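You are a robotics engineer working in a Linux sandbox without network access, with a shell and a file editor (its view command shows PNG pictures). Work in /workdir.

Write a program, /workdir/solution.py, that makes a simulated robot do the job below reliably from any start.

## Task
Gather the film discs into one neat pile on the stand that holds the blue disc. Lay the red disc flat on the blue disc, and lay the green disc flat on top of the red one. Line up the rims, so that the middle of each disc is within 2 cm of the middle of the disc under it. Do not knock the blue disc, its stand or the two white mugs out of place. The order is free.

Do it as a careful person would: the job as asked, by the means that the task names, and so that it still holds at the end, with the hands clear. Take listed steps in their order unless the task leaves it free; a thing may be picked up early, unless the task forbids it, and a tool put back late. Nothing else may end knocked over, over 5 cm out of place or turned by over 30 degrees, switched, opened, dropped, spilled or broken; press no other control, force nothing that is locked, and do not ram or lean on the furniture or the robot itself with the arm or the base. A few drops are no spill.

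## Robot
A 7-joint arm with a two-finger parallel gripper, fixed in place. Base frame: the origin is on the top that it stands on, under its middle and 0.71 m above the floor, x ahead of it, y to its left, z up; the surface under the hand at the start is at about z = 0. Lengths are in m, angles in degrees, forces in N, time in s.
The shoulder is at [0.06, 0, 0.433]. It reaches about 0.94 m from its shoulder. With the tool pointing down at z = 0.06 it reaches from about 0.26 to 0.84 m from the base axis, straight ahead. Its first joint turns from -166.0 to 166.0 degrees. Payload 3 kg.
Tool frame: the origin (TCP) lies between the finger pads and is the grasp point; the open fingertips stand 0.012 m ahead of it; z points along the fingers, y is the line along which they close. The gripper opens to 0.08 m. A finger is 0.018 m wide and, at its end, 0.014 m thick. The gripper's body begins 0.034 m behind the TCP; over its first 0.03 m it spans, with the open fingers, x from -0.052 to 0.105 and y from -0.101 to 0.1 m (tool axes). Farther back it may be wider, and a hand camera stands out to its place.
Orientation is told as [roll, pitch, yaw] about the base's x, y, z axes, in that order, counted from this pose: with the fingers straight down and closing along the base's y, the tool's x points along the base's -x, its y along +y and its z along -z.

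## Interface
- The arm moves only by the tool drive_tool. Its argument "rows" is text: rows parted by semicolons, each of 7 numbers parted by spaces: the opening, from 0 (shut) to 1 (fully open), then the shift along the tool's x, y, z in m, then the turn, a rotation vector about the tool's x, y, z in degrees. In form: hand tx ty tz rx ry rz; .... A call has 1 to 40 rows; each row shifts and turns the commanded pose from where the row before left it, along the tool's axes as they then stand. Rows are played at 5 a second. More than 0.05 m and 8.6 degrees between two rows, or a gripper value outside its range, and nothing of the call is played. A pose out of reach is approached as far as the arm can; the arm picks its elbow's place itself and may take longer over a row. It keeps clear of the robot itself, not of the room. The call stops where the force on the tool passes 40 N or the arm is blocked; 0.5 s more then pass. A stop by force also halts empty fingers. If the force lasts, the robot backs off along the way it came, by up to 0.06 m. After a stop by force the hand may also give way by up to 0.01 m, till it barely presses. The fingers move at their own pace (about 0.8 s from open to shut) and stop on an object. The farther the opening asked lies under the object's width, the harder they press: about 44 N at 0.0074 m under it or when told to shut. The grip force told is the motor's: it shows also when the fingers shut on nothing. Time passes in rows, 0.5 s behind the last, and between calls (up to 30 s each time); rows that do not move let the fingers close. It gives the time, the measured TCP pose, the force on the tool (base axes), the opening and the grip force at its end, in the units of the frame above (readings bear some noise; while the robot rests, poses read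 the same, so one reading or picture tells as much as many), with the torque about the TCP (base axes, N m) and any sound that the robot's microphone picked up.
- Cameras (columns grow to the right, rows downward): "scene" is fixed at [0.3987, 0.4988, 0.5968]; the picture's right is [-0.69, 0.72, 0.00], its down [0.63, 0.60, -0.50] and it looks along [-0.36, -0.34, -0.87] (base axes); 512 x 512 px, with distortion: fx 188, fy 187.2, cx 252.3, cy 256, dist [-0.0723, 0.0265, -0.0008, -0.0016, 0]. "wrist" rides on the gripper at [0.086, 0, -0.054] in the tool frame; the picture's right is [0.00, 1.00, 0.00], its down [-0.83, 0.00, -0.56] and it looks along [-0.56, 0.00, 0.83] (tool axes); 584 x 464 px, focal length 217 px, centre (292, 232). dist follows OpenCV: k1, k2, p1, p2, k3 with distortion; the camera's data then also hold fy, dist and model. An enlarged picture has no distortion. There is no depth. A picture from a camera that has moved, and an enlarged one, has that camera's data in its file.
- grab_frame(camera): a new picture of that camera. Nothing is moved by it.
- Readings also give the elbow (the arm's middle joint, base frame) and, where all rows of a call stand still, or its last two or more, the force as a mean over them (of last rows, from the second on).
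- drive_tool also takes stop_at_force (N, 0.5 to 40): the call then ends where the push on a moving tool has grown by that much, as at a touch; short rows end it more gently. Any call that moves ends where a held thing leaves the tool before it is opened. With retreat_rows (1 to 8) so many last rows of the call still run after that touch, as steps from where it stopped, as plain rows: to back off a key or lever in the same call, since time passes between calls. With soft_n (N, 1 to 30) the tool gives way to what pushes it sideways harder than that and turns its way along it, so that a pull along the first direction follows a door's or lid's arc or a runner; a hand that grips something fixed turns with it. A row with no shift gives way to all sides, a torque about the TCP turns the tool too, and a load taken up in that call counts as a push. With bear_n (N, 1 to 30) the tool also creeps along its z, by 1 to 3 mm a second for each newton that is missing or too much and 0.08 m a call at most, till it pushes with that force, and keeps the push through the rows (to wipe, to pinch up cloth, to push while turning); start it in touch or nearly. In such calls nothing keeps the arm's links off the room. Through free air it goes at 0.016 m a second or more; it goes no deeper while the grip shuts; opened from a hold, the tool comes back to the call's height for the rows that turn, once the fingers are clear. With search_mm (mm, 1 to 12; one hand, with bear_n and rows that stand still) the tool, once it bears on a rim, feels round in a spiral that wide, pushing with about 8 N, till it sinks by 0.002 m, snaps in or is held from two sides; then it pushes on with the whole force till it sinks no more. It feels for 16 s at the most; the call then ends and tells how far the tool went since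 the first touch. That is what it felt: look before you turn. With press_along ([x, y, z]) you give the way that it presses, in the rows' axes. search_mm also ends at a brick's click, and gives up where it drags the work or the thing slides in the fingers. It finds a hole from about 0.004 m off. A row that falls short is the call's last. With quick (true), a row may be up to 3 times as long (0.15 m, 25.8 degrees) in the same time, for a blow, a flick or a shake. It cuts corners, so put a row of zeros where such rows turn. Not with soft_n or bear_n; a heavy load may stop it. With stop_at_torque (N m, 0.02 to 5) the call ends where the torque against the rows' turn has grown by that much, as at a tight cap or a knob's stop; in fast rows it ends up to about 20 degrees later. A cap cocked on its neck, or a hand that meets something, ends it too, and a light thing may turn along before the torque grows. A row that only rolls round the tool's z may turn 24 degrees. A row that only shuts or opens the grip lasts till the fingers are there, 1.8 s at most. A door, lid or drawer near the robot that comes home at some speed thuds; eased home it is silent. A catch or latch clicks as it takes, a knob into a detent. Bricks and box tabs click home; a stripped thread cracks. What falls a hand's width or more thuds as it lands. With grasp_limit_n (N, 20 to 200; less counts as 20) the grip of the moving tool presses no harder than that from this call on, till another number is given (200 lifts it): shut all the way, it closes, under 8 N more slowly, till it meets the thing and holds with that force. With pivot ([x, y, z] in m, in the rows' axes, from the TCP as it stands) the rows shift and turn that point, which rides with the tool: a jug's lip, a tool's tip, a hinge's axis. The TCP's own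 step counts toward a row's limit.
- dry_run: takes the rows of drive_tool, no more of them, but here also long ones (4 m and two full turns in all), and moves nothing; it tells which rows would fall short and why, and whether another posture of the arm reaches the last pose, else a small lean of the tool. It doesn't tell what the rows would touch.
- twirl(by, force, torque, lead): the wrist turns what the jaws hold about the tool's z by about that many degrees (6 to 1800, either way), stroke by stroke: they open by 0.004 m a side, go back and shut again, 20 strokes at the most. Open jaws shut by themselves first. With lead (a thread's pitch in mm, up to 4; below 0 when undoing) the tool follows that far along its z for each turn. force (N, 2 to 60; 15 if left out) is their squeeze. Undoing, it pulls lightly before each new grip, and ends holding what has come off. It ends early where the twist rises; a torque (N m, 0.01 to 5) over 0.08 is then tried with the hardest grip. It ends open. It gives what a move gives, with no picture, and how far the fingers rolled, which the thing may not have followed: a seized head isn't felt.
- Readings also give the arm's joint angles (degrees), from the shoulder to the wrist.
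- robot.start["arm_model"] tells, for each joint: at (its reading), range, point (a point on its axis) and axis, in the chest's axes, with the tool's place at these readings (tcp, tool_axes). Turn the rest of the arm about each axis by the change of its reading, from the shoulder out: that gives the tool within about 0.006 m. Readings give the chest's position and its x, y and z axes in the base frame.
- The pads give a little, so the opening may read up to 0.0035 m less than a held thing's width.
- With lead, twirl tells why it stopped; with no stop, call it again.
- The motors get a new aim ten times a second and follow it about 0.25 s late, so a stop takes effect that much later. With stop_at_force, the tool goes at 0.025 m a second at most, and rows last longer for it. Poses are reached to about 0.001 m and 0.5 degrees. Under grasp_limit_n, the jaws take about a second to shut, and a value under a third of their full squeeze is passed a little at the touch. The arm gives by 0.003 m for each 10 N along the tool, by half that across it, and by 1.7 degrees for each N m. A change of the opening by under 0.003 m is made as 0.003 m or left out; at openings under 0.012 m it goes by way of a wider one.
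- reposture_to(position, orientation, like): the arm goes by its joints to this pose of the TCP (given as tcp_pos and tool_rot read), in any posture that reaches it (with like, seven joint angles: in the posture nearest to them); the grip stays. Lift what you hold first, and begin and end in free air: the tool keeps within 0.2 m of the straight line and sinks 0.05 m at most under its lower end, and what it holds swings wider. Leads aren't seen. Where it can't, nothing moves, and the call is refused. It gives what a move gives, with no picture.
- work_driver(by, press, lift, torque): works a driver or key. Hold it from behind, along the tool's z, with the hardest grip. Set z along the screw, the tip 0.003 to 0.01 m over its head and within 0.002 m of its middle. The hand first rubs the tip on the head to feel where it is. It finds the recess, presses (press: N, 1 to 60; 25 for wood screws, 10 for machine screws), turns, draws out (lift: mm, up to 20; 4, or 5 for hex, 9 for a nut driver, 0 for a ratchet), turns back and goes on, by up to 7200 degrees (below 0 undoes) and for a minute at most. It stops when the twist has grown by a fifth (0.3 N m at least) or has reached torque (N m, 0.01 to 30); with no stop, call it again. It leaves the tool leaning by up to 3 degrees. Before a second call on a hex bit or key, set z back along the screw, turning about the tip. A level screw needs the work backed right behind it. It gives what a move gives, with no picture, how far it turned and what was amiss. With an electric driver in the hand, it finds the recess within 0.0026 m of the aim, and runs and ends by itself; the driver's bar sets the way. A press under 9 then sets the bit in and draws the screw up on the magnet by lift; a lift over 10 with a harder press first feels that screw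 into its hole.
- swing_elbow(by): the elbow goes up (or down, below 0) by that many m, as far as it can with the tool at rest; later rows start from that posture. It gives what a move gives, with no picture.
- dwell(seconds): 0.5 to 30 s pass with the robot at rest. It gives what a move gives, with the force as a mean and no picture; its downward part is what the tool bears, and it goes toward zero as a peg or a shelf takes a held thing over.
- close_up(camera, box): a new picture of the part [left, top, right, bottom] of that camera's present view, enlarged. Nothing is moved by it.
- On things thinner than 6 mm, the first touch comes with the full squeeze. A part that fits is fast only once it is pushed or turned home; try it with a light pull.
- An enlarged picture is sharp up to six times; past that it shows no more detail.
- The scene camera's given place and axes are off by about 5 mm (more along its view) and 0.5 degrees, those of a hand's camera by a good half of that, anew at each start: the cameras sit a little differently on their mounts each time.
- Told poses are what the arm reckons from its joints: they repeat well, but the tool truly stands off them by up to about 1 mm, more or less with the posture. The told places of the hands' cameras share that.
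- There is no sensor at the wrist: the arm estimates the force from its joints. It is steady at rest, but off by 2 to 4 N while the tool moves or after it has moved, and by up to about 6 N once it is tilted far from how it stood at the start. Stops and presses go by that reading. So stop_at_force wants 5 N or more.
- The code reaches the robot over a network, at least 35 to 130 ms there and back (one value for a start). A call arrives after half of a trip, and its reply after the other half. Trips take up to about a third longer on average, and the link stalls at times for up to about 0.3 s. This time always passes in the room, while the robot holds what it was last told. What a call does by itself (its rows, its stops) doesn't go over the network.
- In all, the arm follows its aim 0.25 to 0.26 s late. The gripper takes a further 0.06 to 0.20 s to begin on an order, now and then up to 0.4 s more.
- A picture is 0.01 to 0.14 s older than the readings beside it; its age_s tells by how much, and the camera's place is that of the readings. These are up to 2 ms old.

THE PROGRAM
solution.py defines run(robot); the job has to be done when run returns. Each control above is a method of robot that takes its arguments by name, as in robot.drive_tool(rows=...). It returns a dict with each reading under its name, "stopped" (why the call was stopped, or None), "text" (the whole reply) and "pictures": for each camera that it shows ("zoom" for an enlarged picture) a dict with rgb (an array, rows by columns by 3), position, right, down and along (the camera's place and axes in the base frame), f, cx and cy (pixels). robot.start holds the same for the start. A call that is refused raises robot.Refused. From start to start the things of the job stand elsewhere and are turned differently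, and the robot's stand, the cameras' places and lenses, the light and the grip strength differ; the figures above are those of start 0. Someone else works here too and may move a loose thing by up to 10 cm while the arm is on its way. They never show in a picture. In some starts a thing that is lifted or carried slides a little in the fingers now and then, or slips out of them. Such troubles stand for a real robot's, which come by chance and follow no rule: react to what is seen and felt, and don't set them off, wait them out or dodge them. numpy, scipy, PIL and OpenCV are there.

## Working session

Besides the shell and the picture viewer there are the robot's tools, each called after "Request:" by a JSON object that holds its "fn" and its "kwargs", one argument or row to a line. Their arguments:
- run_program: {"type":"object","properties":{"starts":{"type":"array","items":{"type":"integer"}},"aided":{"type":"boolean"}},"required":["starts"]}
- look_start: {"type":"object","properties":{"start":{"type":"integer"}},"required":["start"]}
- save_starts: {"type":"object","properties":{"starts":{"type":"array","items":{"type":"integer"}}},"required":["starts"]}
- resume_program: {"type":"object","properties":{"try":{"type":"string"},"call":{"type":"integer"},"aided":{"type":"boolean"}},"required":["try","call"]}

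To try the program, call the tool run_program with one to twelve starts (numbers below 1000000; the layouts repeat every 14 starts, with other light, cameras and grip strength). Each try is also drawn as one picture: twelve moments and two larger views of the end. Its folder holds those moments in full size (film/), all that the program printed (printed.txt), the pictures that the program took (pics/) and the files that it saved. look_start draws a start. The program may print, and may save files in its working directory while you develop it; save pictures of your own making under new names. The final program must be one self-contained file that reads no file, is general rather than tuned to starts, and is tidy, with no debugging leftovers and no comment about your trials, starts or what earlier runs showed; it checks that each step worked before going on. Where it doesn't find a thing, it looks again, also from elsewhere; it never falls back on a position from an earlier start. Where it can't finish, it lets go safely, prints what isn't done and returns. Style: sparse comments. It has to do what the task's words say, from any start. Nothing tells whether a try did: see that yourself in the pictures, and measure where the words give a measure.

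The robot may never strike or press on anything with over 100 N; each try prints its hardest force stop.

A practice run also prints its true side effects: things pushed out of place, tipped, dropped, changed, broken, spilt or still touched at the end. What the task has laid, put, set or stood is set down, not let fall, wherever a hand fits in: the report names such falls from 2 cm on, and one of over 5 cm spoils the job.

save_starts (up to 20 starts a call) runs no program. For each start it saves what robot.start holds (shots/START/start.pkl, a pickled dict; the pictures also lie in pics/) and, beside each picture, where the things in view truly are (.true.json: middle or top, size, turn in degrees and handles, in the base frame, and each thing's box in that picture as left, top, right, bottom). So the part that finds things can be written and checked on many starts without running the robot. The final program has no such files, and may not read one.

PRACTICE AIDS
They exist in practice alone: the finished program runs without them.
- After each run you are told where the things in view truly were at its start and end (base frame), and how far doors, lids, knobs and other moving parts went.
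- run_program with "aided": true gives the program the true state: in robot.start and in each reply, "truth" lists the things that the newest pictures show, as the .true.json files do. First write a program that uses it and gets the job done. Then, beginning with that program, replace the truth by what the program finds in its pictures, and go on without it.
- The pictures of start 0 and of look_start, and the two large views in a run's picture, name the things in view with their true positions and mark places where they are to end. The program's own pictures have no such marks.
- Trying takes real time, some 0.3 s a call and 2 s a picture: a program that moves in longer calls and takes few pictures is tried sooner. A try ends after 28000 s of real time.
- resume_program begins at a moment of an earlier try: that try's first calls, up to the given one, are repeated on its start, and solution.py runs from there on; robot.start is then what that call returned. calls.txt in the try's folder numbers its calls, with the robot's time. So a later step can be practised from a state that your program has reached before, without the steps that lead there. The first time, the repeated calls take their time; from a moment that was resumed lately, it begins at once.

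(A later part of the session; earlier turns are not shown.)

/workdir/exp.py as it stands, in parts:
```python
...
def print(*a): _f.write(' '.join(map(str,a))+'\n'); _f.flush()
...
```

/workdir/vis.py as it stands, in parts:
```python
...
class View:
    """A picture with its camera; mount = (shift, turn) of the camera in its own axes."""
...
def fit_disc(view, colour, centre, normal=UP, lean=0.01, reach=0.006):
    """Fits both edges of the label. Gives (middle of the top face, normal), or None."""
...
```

View /workdir/m1.png

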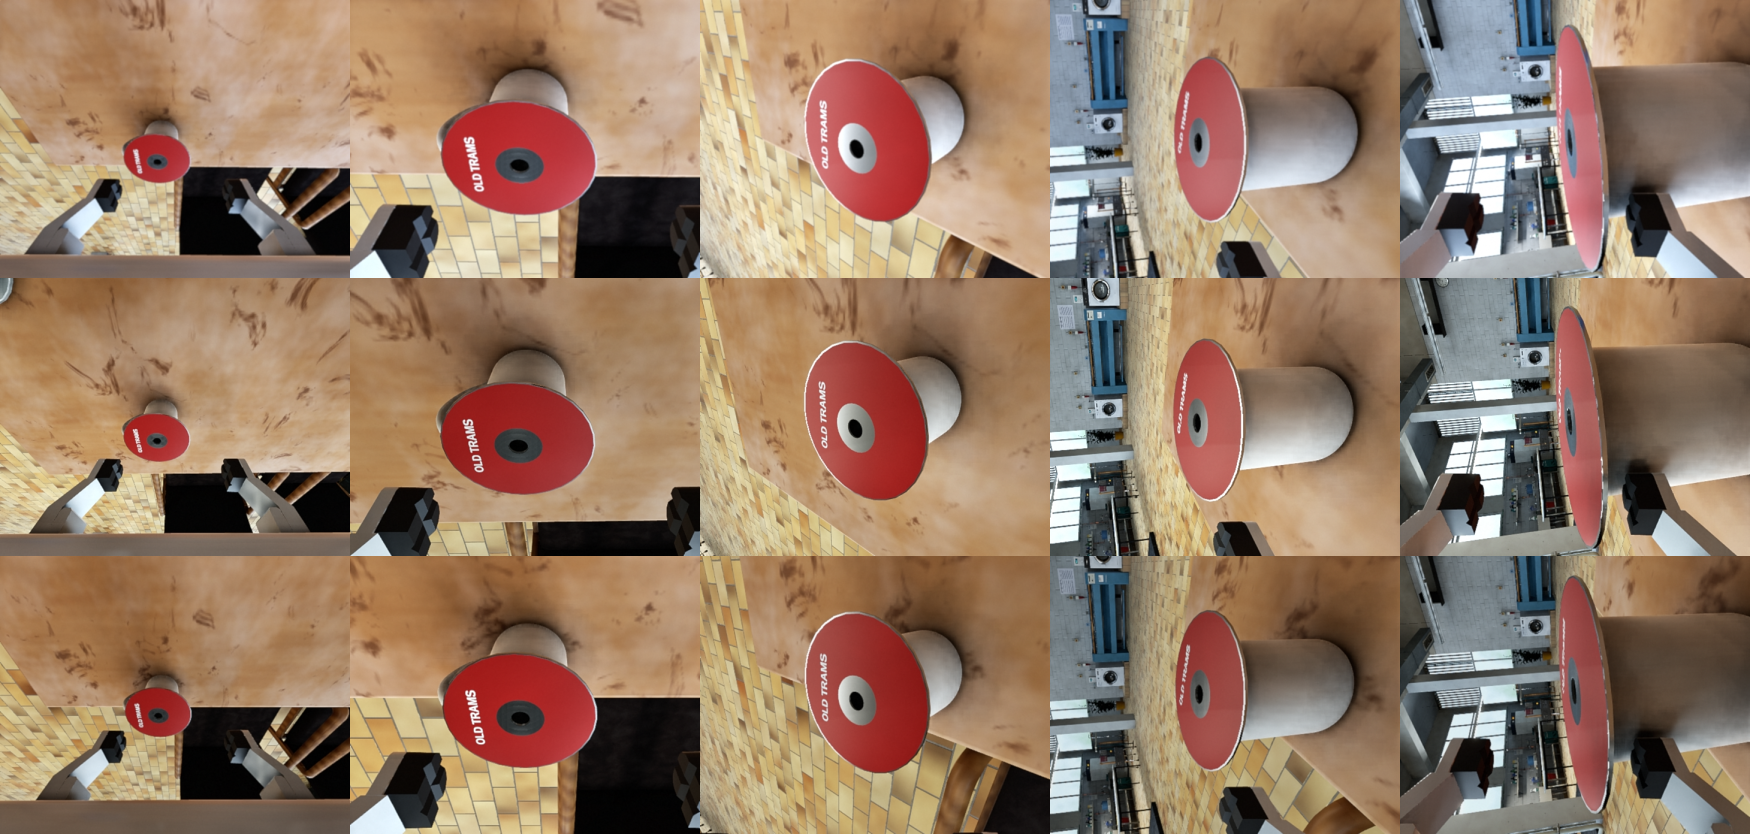

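View /workdir/m.png

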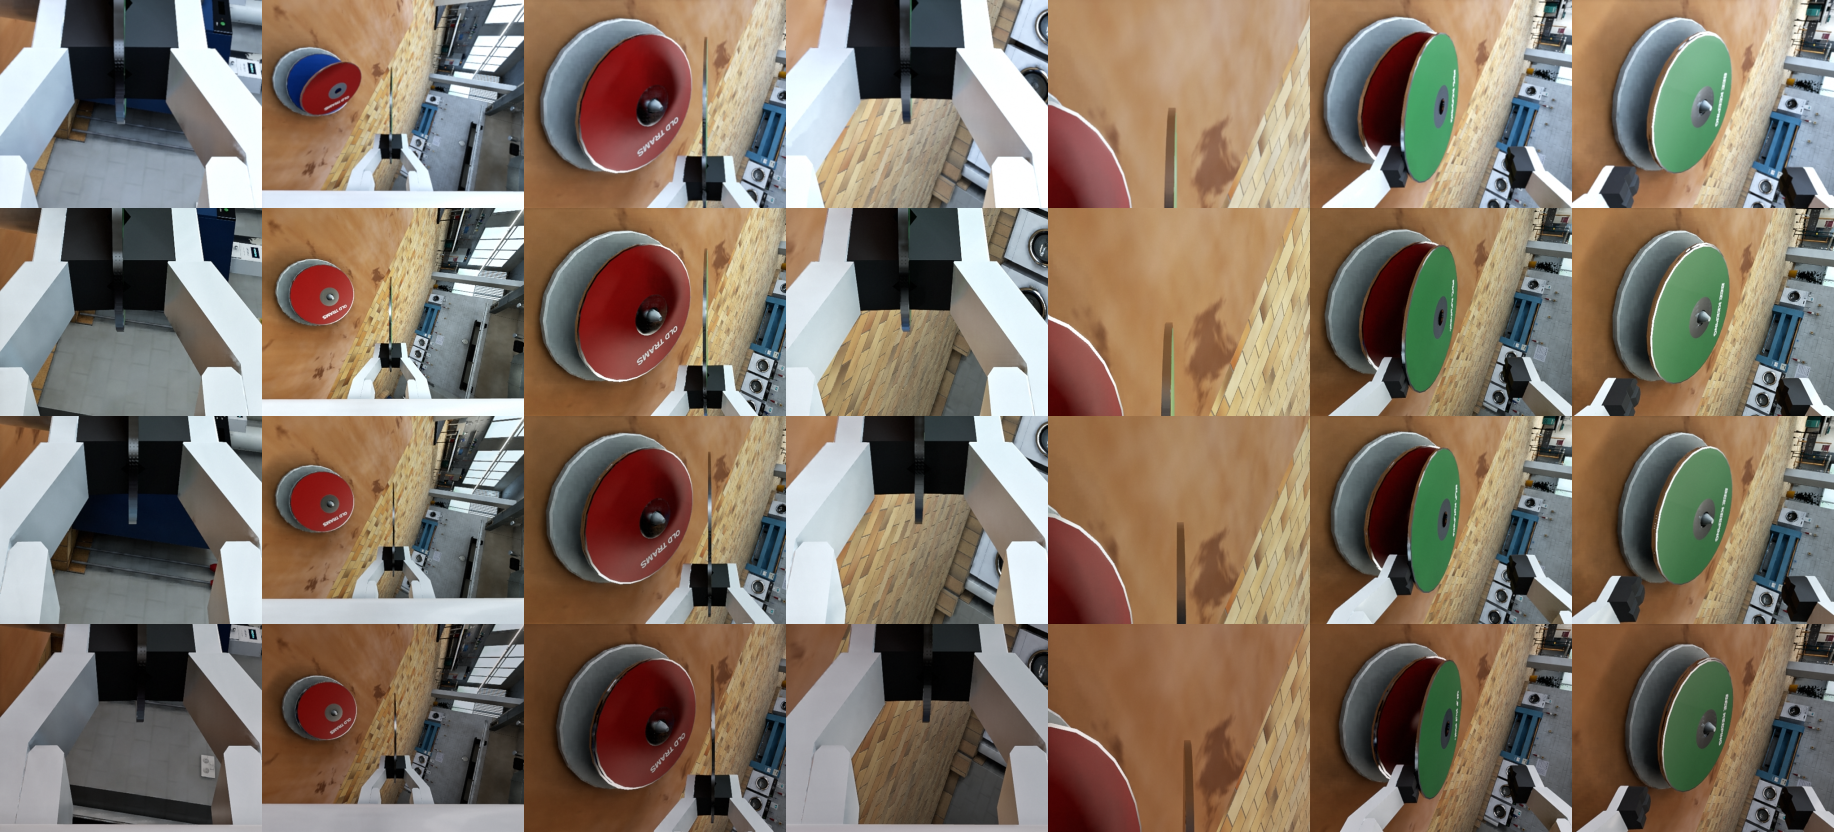

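```bash
cd /workdir && cat runs/010_start1/log.txt; python - <<'E'
import pickle
rec=pickle.load(open('/workdir/runs/010_start1/rec.pkl','rb'))
for r in rec: print(r['tag'],[(t['centre'],t['tilt']) for t in r['truth'] if t['name']=='film disc'])
E
sed -n 5,200p exp.py
```

```text
[0.438 0.552 0.023] [array([0.038, 0.74 , 0.096]), array([0.516, 0.262, 0.096])]
0 grasp 12.8 [ 0.9 -0.1 52.1] 8 0.001 
0 lift 14.6 [ 0.8  0.6 51.8] 8 0.001 
0 over 18.2 [ 0.3  0.3 54.8] 29 0.001 
0 near 20.9 [ 0.8  1.  55.1] 29 0.001 
0 open16 x 2.0 lat -0.4 z 27.0 tilt 27 far 55.4  edge [ 1.2  8.1 -4. ] 0.0823
0 back x 2.1 lat 0.6 z 27.0 tilt 27 far 55.6  edge [ 0.4  8.4 -2. ] 0.0836
0 open60 x 2.1 lat 0.6 z 27.0 tilt 27 far 55.6  edge [ 0.2  8.2 -2.2] 0.0833
0 open80 x 2.1 lat 0.6 z 27.0 tilt 27 far 55.6  edge [ 0.2  8.3 -2.2] 0.0834
0 low x 2.1 lat 0.6 z 27.0 tilt 27 far 55.6  edge [-0.6 -2.3 -3.9] 0.0733
0 out x 2.1 lat 0.6 z 27.0 tilt 27 far 55.6  edge [ -0.3 -12.5  13.3] 0.0729
1 grasp 50.6 [ 0.  -0.8 51.7] 8 0.0016 
1 lift 52.3 [-0.9 -0.7 51.4] 8 0.0016 
1 over 55.3 [-0.6 -1.  51.8] 29 0.0016 
1 near 58.0 [-0.9 -0.4 51.9] 29 0.0016 
1 open16 x 2.1 lat 0.6 z 27.4 tilt 27 far 55.6  edge [-0.  -7.9 -7.5] 0.0825
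1 back x 2.1 lat 0.6 z 28.4 tilt 27 far 55.6  edge [ 0.3 -8.  -3.5] 0.0855
1 open60 x -1.0 lat 0.2 z 17.4 tilt 16 far 56.7  edge [ -0.2 -30.2   0.4] 0.0851
1 open80 x -2.0 lat 0.4 z 12.4 tilt 11 far 56.9  edge [ -0.1 -40.    3.3] 0.085
1 low x -2.0 lat 0.4 z 5.4 tilt 4 far 57.9  edge [  0.3 -39.3   7. ] 0.0719
1 out x -1.2 lat -0.8 z 1.4 tilt 0 far 58.8  edge [ -0.9 -37.   29.1] 0.0725
sceneB [([0.038, 0.74, 0.096], 0), ([0.438, 0.552, 0.023], 0), ([0.516, 0.262, 0.096], 0)]
sceneR [([0.038, 0.74, 0.096], 0), ([0.438, 0.552, 0.023], 0), ([0.516, 0.262, 0.096], 0)]
sceneG [([0.038, 0.74, 0.096], 0), ([0.438, 0.552, 0.023], 0), ([0.516, 0.262, 0.096], 0)]
Rv1_full [([0.038, 0.74, 0.096], 0), ([0.438, 0.552, 0.023], 0), ([0.516, 0.262, 0.096], 0)]
Rv1 [([0.038, 0.74, 0.096], 0), ([0.438, 0.552, 0.023], 0), ([0.516, 0.262, 0.096], 0)]
Rv2 [([0.038, 0.74, 0.096], 0), ([0.438, 0.552, 0.023], 0), ([0.516, 0.262, 0.096], 0)]
Rv3 [([0.038, 0.74, 0.096], 0), ([0.438, 0.552, 0.023], 0), ([0.516, 0.262, 0.096], 0)]
Rv4 [([0.038, 0.74, 0.096], 0), ([0.438, 0.552, 0.023], 0), ([0.516, 0.262, 0.096], 0)]
Re0 [([0.04, 0.741, 0.104], 8), ([0.438, 0.552, 0.023], 0), ([0.516, 0.262, 0.096], 0)]
Rover_full [([0.436, 0.552, 0.171], 29), ([0.438, 0.552, 0.023], 0), ([0.516, 0.262, 0.096], 0)]
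Rover [([0.436, 0.552, 0.17], 29), ([0.438, 0.552, 0.023], 0), ([0.516, 0.262, 0.096], 0)]
Rhs [([0.436, 0.552, 0.17], 29), ([0.438, 0.552, 0.023], 0), ([0.516, 0.262, 0.096], 0)]
Rnear [([0.443, 0.552, 0.074], 29), ([0.438, 0.552, 0.023], 0), ([0.516, 0.262, 0.096], 0)]
Re1 [([0.443, 0.552, 0.074], 29), ([0.438, 0.552, 0.023], 0), ([0.516, 0.262, 0.096], 0)]
Re2 [([0.443, 0.552, 0.074], 29), ([0.438, 0.552, 0.023], 0), ([0.516, 0.262, 0.096], 0)]
Rhs2 [([0.443, 0.552, 0.074], 29), ([0.438, 0.552, 0.023], 0), ([0.516, 0.262, 0.096], 0)]
Ro60 [([0.44, 0.553, 0.05], 27), ([0.438, 0.552, 0.023], 0), ([0.516, 0.262, 0.096], 0)]
Rout [([0.44, 0.553, 0.05], 27), ([0.438, 0.552, 0.023], 0), ([0.516, 0.262, 0.096], 0)]
Gv1_full [([0.44, 0.553, 0.05], 27), ([0.438, 0.552, 0.023], 0), ([0.516, 0.262, 0.096], 0)]
Gv1 [([0.44, 0.553, 0.05], 27), ([0.438, 0.552, 0.023], 0), ([0.516, 0.262, 0.096], 0)]
Gv2 [([0.44, 0.553, 0.05], 27), ([0.438, 0.552, 0.023], 0), ([0.516, 0.262, 0.096], 0)]
Gv3 [([0.44, 0.553, 0.05], 27), ([0.438, 0.552, 0.023], 0), ([0.516, 0.262, 0.096], 0)]
Gv4 [([0.44, 0.553, 0.05], 27), ([0.438, 0.552, 0.023], 0), ([0.516, 0.262, 0.096], 0)]
Ge0 [([0.44, 0.553, 0.05], 27), ([0.438, 0.552, 0.023], 0), ([0.517, 0.264, 0.104], 8)]
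Gover_full [([0.44, 0.553, 0.05], 27), ([0.438, 0.552, 0.023], 0), ([0.443, 0.547, 0.172], 29)]
Gover [([0.44, 0.553, 0.05], 27), ([0.438, 0.552, 0.023], 0), ([0.443, 0.547, 0.172], 29)]
Ghs [([0.44, 0.553, 0.05], 27), ([0.438, 0.552, 0.023], 0), ([0.443, 0.547, 0.172], 29)]
Gnear [([0.438, 0.552, 0.024], 0), ([0.439, 0.552, 0.023], 0), ([0.436, 0.556, 0.076], 29)]
Ge1 [([0.438, 0.552, 0.024], 0), ([0.439, 0.552, 0.023], 0), ([0.436, 0.556, 0.076], 29)]
Ge2 [([0.438, 0.552, 0.024], 0), ([0.439, 0.552, 0.023], 0), ([0.436, 0.556, 0.076], 29)]
Ghs2 [([0.438, 0.552, 0.024], 0), ([0.439, 0.552, 0.023], 0), ([0.436, 0.556, 0.076], 29)]
Go60 [([0.438, 0.552, 0.024], 0), ([0.439, 0.551, 0.023], 0), ([0.438, 0.551, 0.042], 16)]
Gout [([0.438, 0.552, 0.024], 0), ([0.439, 0.552, 0.023], 0), ([0.439, 0.551, 0.026], 0)]
def run(robot):
    a=B(robot); rep=a.rep
    def rep2(tag,*x):
        L=a.last
        if L['stopped'] or 'reach' in L['text'] or 'sound' in L['text'] or 'heard' in L['text']: rep(tag,*x)
    a.rep=rep2
    def things(need=9):
        out=[]
        for cam in('wrist','scene'):
            if cam=='scene' and sum(t['name']=='film disc' for t in out)>=need: break
            for t in robot.grab_frame(camera=cam)['truth']:
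                if not any(t['centre']==o['centre'] for o in out): out.append(t)
        return out
    def disc(P,th=None):
        d=[t for t in (th or things()) if t['name']=='film disc']
        return min(d,key=lambda t:np.linalg.norm(np.array(t['centre'])-P))
    D=[np.array(t['centre']) for t in robot.start['truth'] if t['name']=='film disc']
    S=min(D,key=lambda c:c[2]); Cs=sorted([c for c in D if c[2]>0.05],key=lambda c:c[0])
    print(S,Cs)
    for n,C in enumerate(Cs):
        sg=-1 if n==0 else 1
        b=bearing(C); psi=np.clip(45,b-55,b-35) if sg<0 else np.clip(45,b+35,b+55)
        if n==0 and np.hypot(*C[:2])<0.6: psi=b-55
        h=hd(psi); rg=0.044; phi=8
        a.go(C-0.08*h+0.2*Z,frame(psi,90,sg),'down',g=1)
        a.go(C-0.11*h+0.12*Z,frame(psi,phi,sg),'tilt')
        C1=np.array(disc(C)['centre'])
        if np.linalg.norm(C1-C)>0.002: print('MOVED',n,C,C1,a.last['clock']); C=C1
        R=frame(psi,phi,sg)
        pg=C+0.057*h-R[:,2]*(0.057+rg)+0.0035*Z
        a.go(pg-0.04*h,R,'pre',g=0.06/0.08)
        C1=np.array(disc(C)['centre'])
        if np.linalg.norm(C1-C)>0.002: print('MOVED LATE',n,C,C1,a.last['clock']); C=C1; pg=C+0.057*h-R[:,2]*(0.057+rg)+0.0035*Z
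        a.go(pg,R,'in',step=0.015)
        a.grip(0.014); a.grip(0.0,3)
        def inhand(tag):
            p,R=pose_of(a.last); t=disc(p+0.058*R[:,2])
            v=R.T@(np.array(t['centre'])-p)*1000
            print(n,tag,a.last['clock'],v.round(1),t['tilt'],a.last['grip_width'],t['centre'] if abs(v[1])>4 else '')
            return abs(v[1])<4,v/1000
        inhand('grasp')
        a.go(pg+0.08*Z,R,'lift',step=0.02); ok,v=inhand('lift')
        if not ok: return
        psi=bearing(S)+sg*45; h=hd(psi); th=29; R=frame(psi,th,sg)
        a.go(S+0.047*h-R[:,2]*(0.06+rg)+0.12*Z,R,'over'); ok,v=inhand('over')
        if not ok: return
        S1=np.array(disc(S)['centre'])
        if np.linalg.norm((S1-S)[:2])>0.003: print('MOVED stand',S,S1)
        S=np.r_[S1[:2],S[2]] if np.linalg.norm((S1-S)[:2])>0.003 else S
        pp=S+0.003*Z+0.057*h-R[:,2]*0.06-R@(v*[1,0,1])
        a.go(pp+0.02*Z,R,'near',step=0.02); ok,v=inhand('near')
        if not ok: return
        rim=S+0.001*Z+0.06*h+0.002*Z
        extra=(0.006,0.012,0.009)[(n+int(robot.start['tcp_pos'][2]*1e4))%3]
        def target(v,extra): return rim+R[:,2]*(extra-0.003/np.cos(np.radians(th))-0.06)-R@(v*[1,0,1])
        a.go(target(v,extra),R,'down',step=0.005)
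        def T(tag=''):
            t=disc(S+0.012*Z+0.02*Z);c=np.array(t['centre'])
            p,R=pose_of(a.last); al=np.radians(t['tilt'])
            E=c-0.06*(h*np.cos(al)-Z*np.sin(al)); x,l=(c-S)@h,(c-S)@hd(psi+90)
            print(n,tag,'x %.1f lat %.1f z %.1f tilt %d far %.1f  edge'%(x*1000,l*1000,(c-S)[2]*1000,t['tilt'],x*1000+60*np.cos(al)),(R.T@(E-p)*1000).round(1),p[2])
            return x,l
        def sh(dx,dl,dz):
            p,R=pose_of(a.last); a.go(p+h*dx+hd(psi+90)*dl+Z*dz,R,'shift',step=0.002)
        a.grip(0.032); T('trial%.0f'%(extra*1000)); robot.dwell(seconds=3); T('wait')
        a.grip(0.014); a.grip(0,3); ok,v=inhand('regrip')
        if not ok: return
        a.go(target(v,0),R,'fix',step=0.003)
        a.grip(0.032); T('trial0')
        back=max(0,0.055-v[2])
        p,R=pose_of(a.last); a.go(p-back*R[:,2],R,step=0.002); T('back')
        a.grip(0.06); x,l=T('open60')
        sh(max(0,-0.001-x),-l,0)
        a.grip(0.08); x,l=T('open80')
        sh(max(0,-0.001-x),-l,-0.003)
        p,R=pose_of(a.last); dz=p[2]-0.0725
        sh(-dz*0.5,0,-dz); T('low')
        sh(-0.02,0,0); x,l=T('out')
        if np.hypot(x,l)>0.004: return
        p,R=pose_of(a.last)
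        a.go(p-0.02*h+0.15*Z,R,'away')
        a.go(S-0.1*h+0.25*Z,frame(psi,90,sg),'up')
        S=S+0.0016*Z
        a.grip(0,3); print('empty',a.last['grip_width'],a.last['grasp_force'])
```

```bash
cd /workdir && cat > t_fit.py <<'E'
import pickle,sys,time,glob
import vis
from vis import *
np.set_printoptions(precision=1,suppress=True,linewidth=200)
rng=np.random.default_rng(1)
for d in sorted(glob.glob('runs/010_start*'))[:int(sys.argv[1])]:
    rec={r['tag']:r for r in pickle.load(open(d+'/rec.pkl','rb'))}
    print(d)
    for tag,col in [('sceneB','blue'),('sceneR','red'),('sceneG','green'),('Rv1','red'),('Rv2','red'),('Rv3','red'),('Rv4','red'),('Rover','blue'),('Rnear','blue'),('Rout','red'),('Gv1','green'),('Gv2','green'),('Gv3','green'),('Gv4','green'),('Gover','red'),('Gnear','red'),('Gout','green')]:
        r=rec[tag]; D=[t for t in r['truth'] if t['name']=='film disc']
        T=np.array(D[{'red':0,'blue':1,'green':2}[col]]['centre']) if len(D)==3 else None
        if T is None: print(tag,'no truth'); continue
        T=T+[0,0,0.001]
        v=View(r['pic']); t0=time.time()
        f=fit_disc(v,col,T+rng.normal(size=3)*0.001,reach=0.012 if r['cam']=='scene' else 0.006)
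        if f is None: print('  ',tag,'FAIL'); continue
        i=fit_disc.info
        print('  %-7s'%tag,'err cam',(f[0]-T)@v.axes*1000,'dist %.3f'%np.linalg.norm(T-v.pos),'tilt',np.degrees(f[1][:2]),i[0],i[1],'rms %.2f'%i[2],np.array(i[5])*10,'%.2fs'%(time.time()-t0))
E
python t_fit.py 4
```

```text
runs/010_start1
  sceneB  err cam [  6.6  -2.2 -12.4] dist 0.582 tilt [0.3 0. ] 120 40 rms 0.18 [0.2 1.2] 0.04s
  sceneR  err cam [  6.5  -0.6 -12.5] dist 0.623 tilt [ 0.3 -0.4] 120 0 rms 0.17 [0.3 0. ] 0.04s
  sceneG  err cam [ 7.  -0.7 -7.4] dist 0.643 tilt [ 0.3 -0.5] 120 40 rms 0.29 [0.2 2.9] 0.04s
  Rv1     err cam [-1.5  0.4 -2.6] dist 0.242 tilt [0.3 0.1] 120 26 rms 0.33 [0.2 2.2] 0.04s
  Rv2     err cam [-1.1  1.6 -2.8] dist 0.214 tilt [ 0.3 -0. ] 120 15 rms 0.30 [0.1 2.4] 0.04s
  Rv3     err cam [-2.2  1.6 -3.3] dist 0.194 tilt [0.4 0.2] 120 16 rms 0.30 [0.1 2.9] 0.04s
  Rv4     err cam [-2.4  1.3 -2.6] dist 0.136 tilt [ 0.2 -0.2] 112 30 rms 0.51 [0.2 2.8] 0.05s
  Rover   err cam [-2.8  1.7 -3.2] dist 0.238 tilt [ 0.4 -0. ] 120 26 rms 0.34 [0.3 1.9] 0.04s
  Rnear   err cam [-1.9  1.1 -2.1] dist 0.163 tilt [-0.  -0.4] 115 5 rms 0.31 [ 0.2 -1.3] 0.04s
   Rout FAIL
  Gv1     err cam [-2.4  1.2 -2.7] dist 0.242 tilt [-0.  -0.1] 120 40 rms 0.35 [0.2 2.7] 0.04s
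  Gv2     err cam [-1.5  0.6 -2.4] dist 0.214 tilt [ 0.1 -0.2] 120 6 rms 0.30 [0.1 4. ] 0.04s
  Gv3     err cam [-1.2  1.3 -2.6] dist 0.193 tilt [ 0.3 -0.2] 120 37 rms 0.42 [0.3 3.7] 0.04s
  Gv4     err cam [-1.5  1.3 -2.1] dist 0.136 tilt [-0.1 -0.4] 104 37 rms 0.40 [-0.   2.1] 0.04s
  Gover   err cam [-0.5  0.6 -2.7] dist 0.217 tilt [26.   4.3] 120 0 rms 0.26 [0.1 0. ] 0.05s
  Gnear   err cam [-1.2  0.7 -2.5] dist 0.162 tilt [-0.2 -0.4] 118 5 rms 0.31 [ 0.1 -0.2] 0.04s
  Gout    err cam [-1.1  0.7 -2. ] dist 0.162 tilt [ 0.2 -0. ] 120 22 rms 0.34 [0.2 2.9] 0.04s
runs/010_start10
  sceneB  err cam [-18.9   5.6   7.7] dist 1.332 tilt [0.2 0.1] 120 35 rms 0.39 [0.2 4.5] 0.05s
  sceneR  err cam [-19.2   7.    7.7] dist 1.477 tilt [0.1 0.1] 120 40 rms 0.37 [0.1 4.1] 0.05s
  sceneG  err cam [-15.    3.6  13.9] dist 1.083 tilt [ 0.2 -0. ] 120 5 rms 0.24 [0.2 5.5] 0.05s
  Rv1     err cam [-1.3 -1.7 -0.3] dist 0.242 tilt [ 0.2 -0.2] 120 40 rms 0.34 [0.3 2.3] 0.04s
  Rv2     err cam [-0.6 -1.9  0.8] dist 0.214 tilt [ 0.1 -0.1] 120 15 rms 0.31 [0.1 3. ] 0.03s
  Rv3     err cam [-0.  -2.7  1.1] dist 0.192 tilt [0.1 0.3] 120 29 rms 0.35 [0.1 3.1] 0.04s
  Rv4     err cam [ 0.2 -2.6  0.8] dist 0.135 tilt [-0.  0.] 119 39 rms 0.44 [0.1 2. ] 0.04s
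  Rover   err cam [-0.2 -1.1  0.2] dist 0.235 tilt [0.1 0.1] 120 21 rms 0.34 [0.2 2.3] 0.04s
  Rnear   err cam [ 0.5 -1.3  0.9] dist 0.160 tilt [ 0.  -0.3] 115 8 rms 0.30 [0.1 0.1] 0.04s
  Rout    err cam [-0.4 -1.1  0.2] dist 0.164 tilt [0.1 0. ] 120 17 rms 0.34 [0.2 3.2] 0.04s
  Gv1     err cam [ 0.4 -1.2 -0.1] dist 0.243 tilt [-0.   0.2] 120 40 rms 0.27 [0.3 2.1] 0.04s
  Gv2     err cam [-0.3 -1.3  1. ] dist 0.214 tilt [0.1 0.4] 120 14 rms 0.28 [0.1 2.2] 0.03s
  Gv3     err cam [-0.6 -0.9  0.4] dist 0.192 tilt [0.4 0.4] 120 40 rms 0.27 [0.2 2.4] 0.03s
  Gv4     err cam [ 0.1 -1.8  0.6] dist 0.136 tilt [0.1 0.2] 116 40 rms 0.34 [0.1 0.2] 0.04s
  Gover   err cam [ 0.6 -1.2 -0. ] dist 0.238 tilt [0.  0.2] 120 16 rms 0.34 [0.2 2.2] 0.03s
  Gnear   err cam [ 0.3 -1.8  0.8] dist 0.161 tilt [-0.3  0.2] 119 7 rms 0.33 [0.1 0.1] 0.04s
  Gout    err cam [-0.2 -0.9  0.6] dist 0.161 tilt [0.1 0.5] 120 38 rms 0.34 [0.2 2.3] 0.03s
runs/010_start11
  sceneB  err cam [  5.3   8.6 -12.8] dist 1.229 tilt [-0.1  0.5] 120 36 rms 0.35 [0.1 3.9] 0.05s
  sceneR  err cam [ 4.4  8.6 -7.3] dist 1.276 tilt [-0.2  0.3] 120 0 rms 0.23 [0.4 0. ] 0.04s
  sceneG  err cam [  2.9   7.5 -10.9] dist 0.951 tilt [-0.1  0.4] 120 4 rms 0.26 [0.1 5.4] 0.04s
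  Rv1     err cam [ 2.3 -2.5 -0.6] dist 0.243 tilt [ 0.2 -0.2] 120 38 rms 0.32 [0.2 2.1] 0.04s
  Rv2     err cam [ 1.9 -1.8 -1.6] dist 0.214 tilt [0.1 0.2] 120 18 rms 0.28 [0.2 2.1] 0.04s
  Rv3     err cam [ 0.9 -2.  -2. ] dist 0.193 tilt [0.1 0.3] 120 34 rms 0.33 [0.2 2.7] 0.04s
  Rv4     err cam [ 0.6 -1.8 -2.1] dist 0.137 tilt [-0.1  0.1] 120 37 rms 0.46 [0.2 2.6] 0.04s
  Rover   err cam [ 0.7 -2.1 -2.4] dist 0.237 tilt [0.3 0.3] 120 23 rms 0.33 [0.2 1.9] 0.04s
  Rnear   err cam [ 1.3 -2.1 -1.2] dist 0.161 tilt [-0.  -0.1] 115 6 rms 0.29 [ 0.2 -0.4] 0.04s
  Rout    err cam [ 0.3 -2.  -1.8] dist 0.161 tilt [0.2 0.2] 120 34 rms 0.39 [0.1 3. ] 0.04s
  Gv1     err cam [ 1.  -3.3 -1.7] dist 0.242 tilt [ 0.  -0.2] 120 40 rms 0.32 [0.3 2.6] 0.04s
  Gv2     err cam [ 0.4 -3.  -1.2] dist 0.213 tilt [ 0. -0.] 120 13 rms 0.29 [0.1 2.7] 0.04s
  Gv3     err cam [ 1.1 -2.7 -1.7] dist 0.193 tilt [0.  0.1] 120 40 rms 0.33 [0.2 2.8] 0.04s
  Gv4     err cam [ 0.9 -3.  -1.4] dist 0.137 tilt [-0.2 -0.1] 111 40 rms 0.40 [0.1 1.3] 0.04s
  Gover   err cam [ 2.  -2.3 -1.4] dist 0.238 tilt [ 0. -0.] 120 22 rms 0.37 [0.3 2.9] 0.04s
  Gnear   err cam [ 1.5 -2.7 -1. ] dist 0.160 tilt [-0.4 -0.3] 119 7 rms 0.32 [0.1 2.1] 0.04s
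  Gout    err cam [ 0.8 -2.6 -1.6] dist 0.161 tilt [-0.  0.] 120 32 rms 0.37 [0.2 2.7] 0.04s
runs/010_start16
  sceneB  err cam [ 0.1 -5.6 -9.8] dist 0.613 tilt [-0.   0.1] 120 40 rms 0.26 [0.2 2.5] 0.04s
  sceneR  err cam [-1.  -5.6 -5.7] dist 0.525 tilt [-0.1  0. ] 120 5 rms 0.25 [0.1 5.7] 0.04s
  sceneG  err cam [ 0.1 -4.8 -9.6] dist 0.661 tilt [-0.1  0.1] 120 40 rms 0.30 [0.3 3.2] 0.04s
  Rv1     err cam [-0.2 -1.3 -1.8] dist 0.242 tilt [-0.  -0.1] 120 30 rms 0.32 [0.2 2.8] 0.03s
  Rv2     err cam [-0.1 -0.9 -2.9] dist 0.214 tilt [-0.   0.2] 120 22 rms 0.31 [0.1 2.2] 0.04s
  Rv3     err cam [-1.1 -0.6 -2.7] dist 0.193 tilt [-0.1 -0. ] 120 30 rms 0.33 [0.2 2.9] 0.03s
  Rv4     err cam [-0.5 -0.4 -3. ] dist 0.137 tilt [-0.2 -0.1] 120 35 rms 0.45 [0.  2.7] 0.04s
  Rover   err cam [-1.5 -0.9 -2.1] dist 0.236 tilt [-0.   0.3] 120 25 rms 0.40 [0.3 3.1] 0.04s
  Rnear   err cam [-0.5 -0.5 -1.5] dist 0.161 tilt [-0.3  0. ] 113 11 rms 0.30 [0.2 1.4] 0.04s
  Rout    err cam [-1.2 -0.5 -2.3] dist 0.161 tilt [-0.1  0.2] 120 26 rms 0.33 [0.2 2.3] 0.04s
  Gv1     err cam [-2.4 -1.1 -1.7] dist 0.243 tilt [0.4 0.2] 120 40 rms 0.40 [0.3 3.5] 0.04s
  Gv2     err cam [-2.4 -0.3 -2.3] dist 0.214 tilt [0.3 0.2] 120 15 rms 0.31 [0.1 2.9] 0.03s
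  Gv3     err cam [-1.7 -0.3 -3.3] dist 0.192 tilt [0.3 0.3] 120 40 rms 0.39 [0.2 3.3] 0.04s
  Gv4     err cam [-1.5 -0.1 -2. ] dist 0.136 tilt [0.2 0.1] 119 40 rms 0.50 [0.1 2.1] 0.04s
  Gover   err cam [-0.9 -0.4 -3.3] dist 0.236 tilt [0.2 0.3] 120 19 rms 0.42 [0.2 3.5] 0.04s
Gnear no truth
  Gout    err cam [-1.8 -0.7 -2.9] dist 0.163 tilt [0.1 0.4] 120 33 rms 0.40 [0.2 3.1] 0.04s
```

```bash
cd /workdir && python - <<'E'
import pickle,glob,numpy as np,cv2
ds=sorted(glob.glob('runs/010_start*'))
rows=[]
for tag in('Re0','Re1','Ge0','Ge1'):
    row=[]
    for d in ds:
        rec={r['tag']:r for r in pickle.load(open(d+'/rec.pkl','rb'))}
        row.append(rec[tag]['pic']['rgb'][60:380,195:385])
    rows.append(np.hstack(row))
cv2.imwrite('m1.png',np.vstack(rows)[...,::-1])
rows=[]
for tag in('Re2','Ge2'):
    row=[]
    for d in ds:
        rec={r['tag']:r for r in pickle.load(open(d+'/rec.pkl','rb'))}
        row.append(rec[tag]['pic']['rgb'][:,195:385])
    rows.append(np.hstack(row))
cv2.imwrite('m.png',np.vstack(rows)[...,::-1])
print(ds)
E
grep -h -E "grasp|near" runs/010_start*/log.txt
```

```text
['runs/010_start1', 'runs/010_start10', 'runs/010_start11', 'runs/010_start16', 'runs/010_start19', 'runs/010_start20', 'runs/010_start21', 'runs/010_start3', 'runs/010_start4', 'runs/010_start8']
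0 grasp 12.8 [ 0.9 -0.1 52.1] 8 0.001 
0 near 20.9 [ 0.8  1.  55.1] 29 0.001 
1 grasp 50.6 [ 0.  -0.8 51.7] 8 0.0016 
1 near 58.0 [-0.9 -0.4 51.9] 29 0.0016 
0 grasp 13.2 [ 0.5  0.4 51.3] 8 0.0009 
0 near 20.4 [ 0.3  0.7 58.6] 29 0.0009 
1 grasp 49.9 [-0.8  0.  52.8] 8 0.0017 
1 near 57.4 [-1.3  0.  52.8] 29 0.0017 
0 grasp 13.1 [ 0.  -0.1 52.6] 8 0.001 
0 near 20.4 [ 0.   0.2 52.4] 29 0.001 
1 grasp 50.3 [ 0.4 -0.3 51.8] 8 0.0016 
1 near 56.6 [-0.4 -1.  52.6] 29 0.0016 
0 grasp 15.5 [-0.4 -0.1 52.7] 8 0.0008 
0 near 22.6 [-0.7  0.1 52. ] 29 0.0008 
1 grasp 55.3 [-0.4  0.7 51.8] 8 0.0016 
1 near 62.0 [-1.1  0.5 51.3] 29 0.0016 
0 grasp 13.1 [-0.2 -0.8 51.1] 8 0.0016 
0 near 20.3 [ 0.5 -1.  51.5] 29 0.0016 
1 grasp 51.1 [-0.5  0.1 52.2] 7 0.0016 
1 near 58.8 [-0.8  0.9 52.1] 29 0.0016 
0 grasp 13.9 [ 0.8  0.4 51.4] 8 0.0016 
0 near 20.2 [ 0.2  0.  52.2] 29 0.0016 
1 grasp 52.3 [ 0.   0.4 51.6] 8 0.0016 
1 near 60.4 [-0.2  0.2 52.2] 29 0.0016 
0 grasp 14.8 [ 0.5  0.1 51.3] 8 0.0015 
0 near 20.5 [ 1.   0.2 51.3] 29 0.0015 
1 grasp 50.3 [-0.5  0.5 52.8] 8 0.0015 
1 near 56.4 [ 0.1  0.2 52.3] 29 0.0015 
0 grasp 14.8 [15.6 -0.2 52. ] 8 0.0013 
0 near 21.5 [14.6  0.6 55.3] 29 0.001 
1 grasp 56.2 [ 0.1  0.3 52. ] 8 0.0017 
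1 near 63.6 [ 0.2  0.7 51.5] 29 0.0017 
0 grasp 14.5 [ 0.8  0.1 51.6] 8 0.0011 
0 near 21.3 [ 1.   0.9 52.8] 29 0.0011 
1 grasp 56.8 [ 0.6 -0.2 52. ] 8 0.0016 
1 near 65.1 [ 0.4  0.  51.6] 29 0.0016 
0 grasp 13.0 [-0.1  0.6 51.2] 8 0.0016 
0 near 18.5 [ 0.7 -0.2 51.8] 29 0.0016 
1 grasp 48.0 [ 0.6 -0.5 51.8] 8 0.0016 
1 near 53.8 [ 0.2 -0.4 52.5] 29 0.0016 
```

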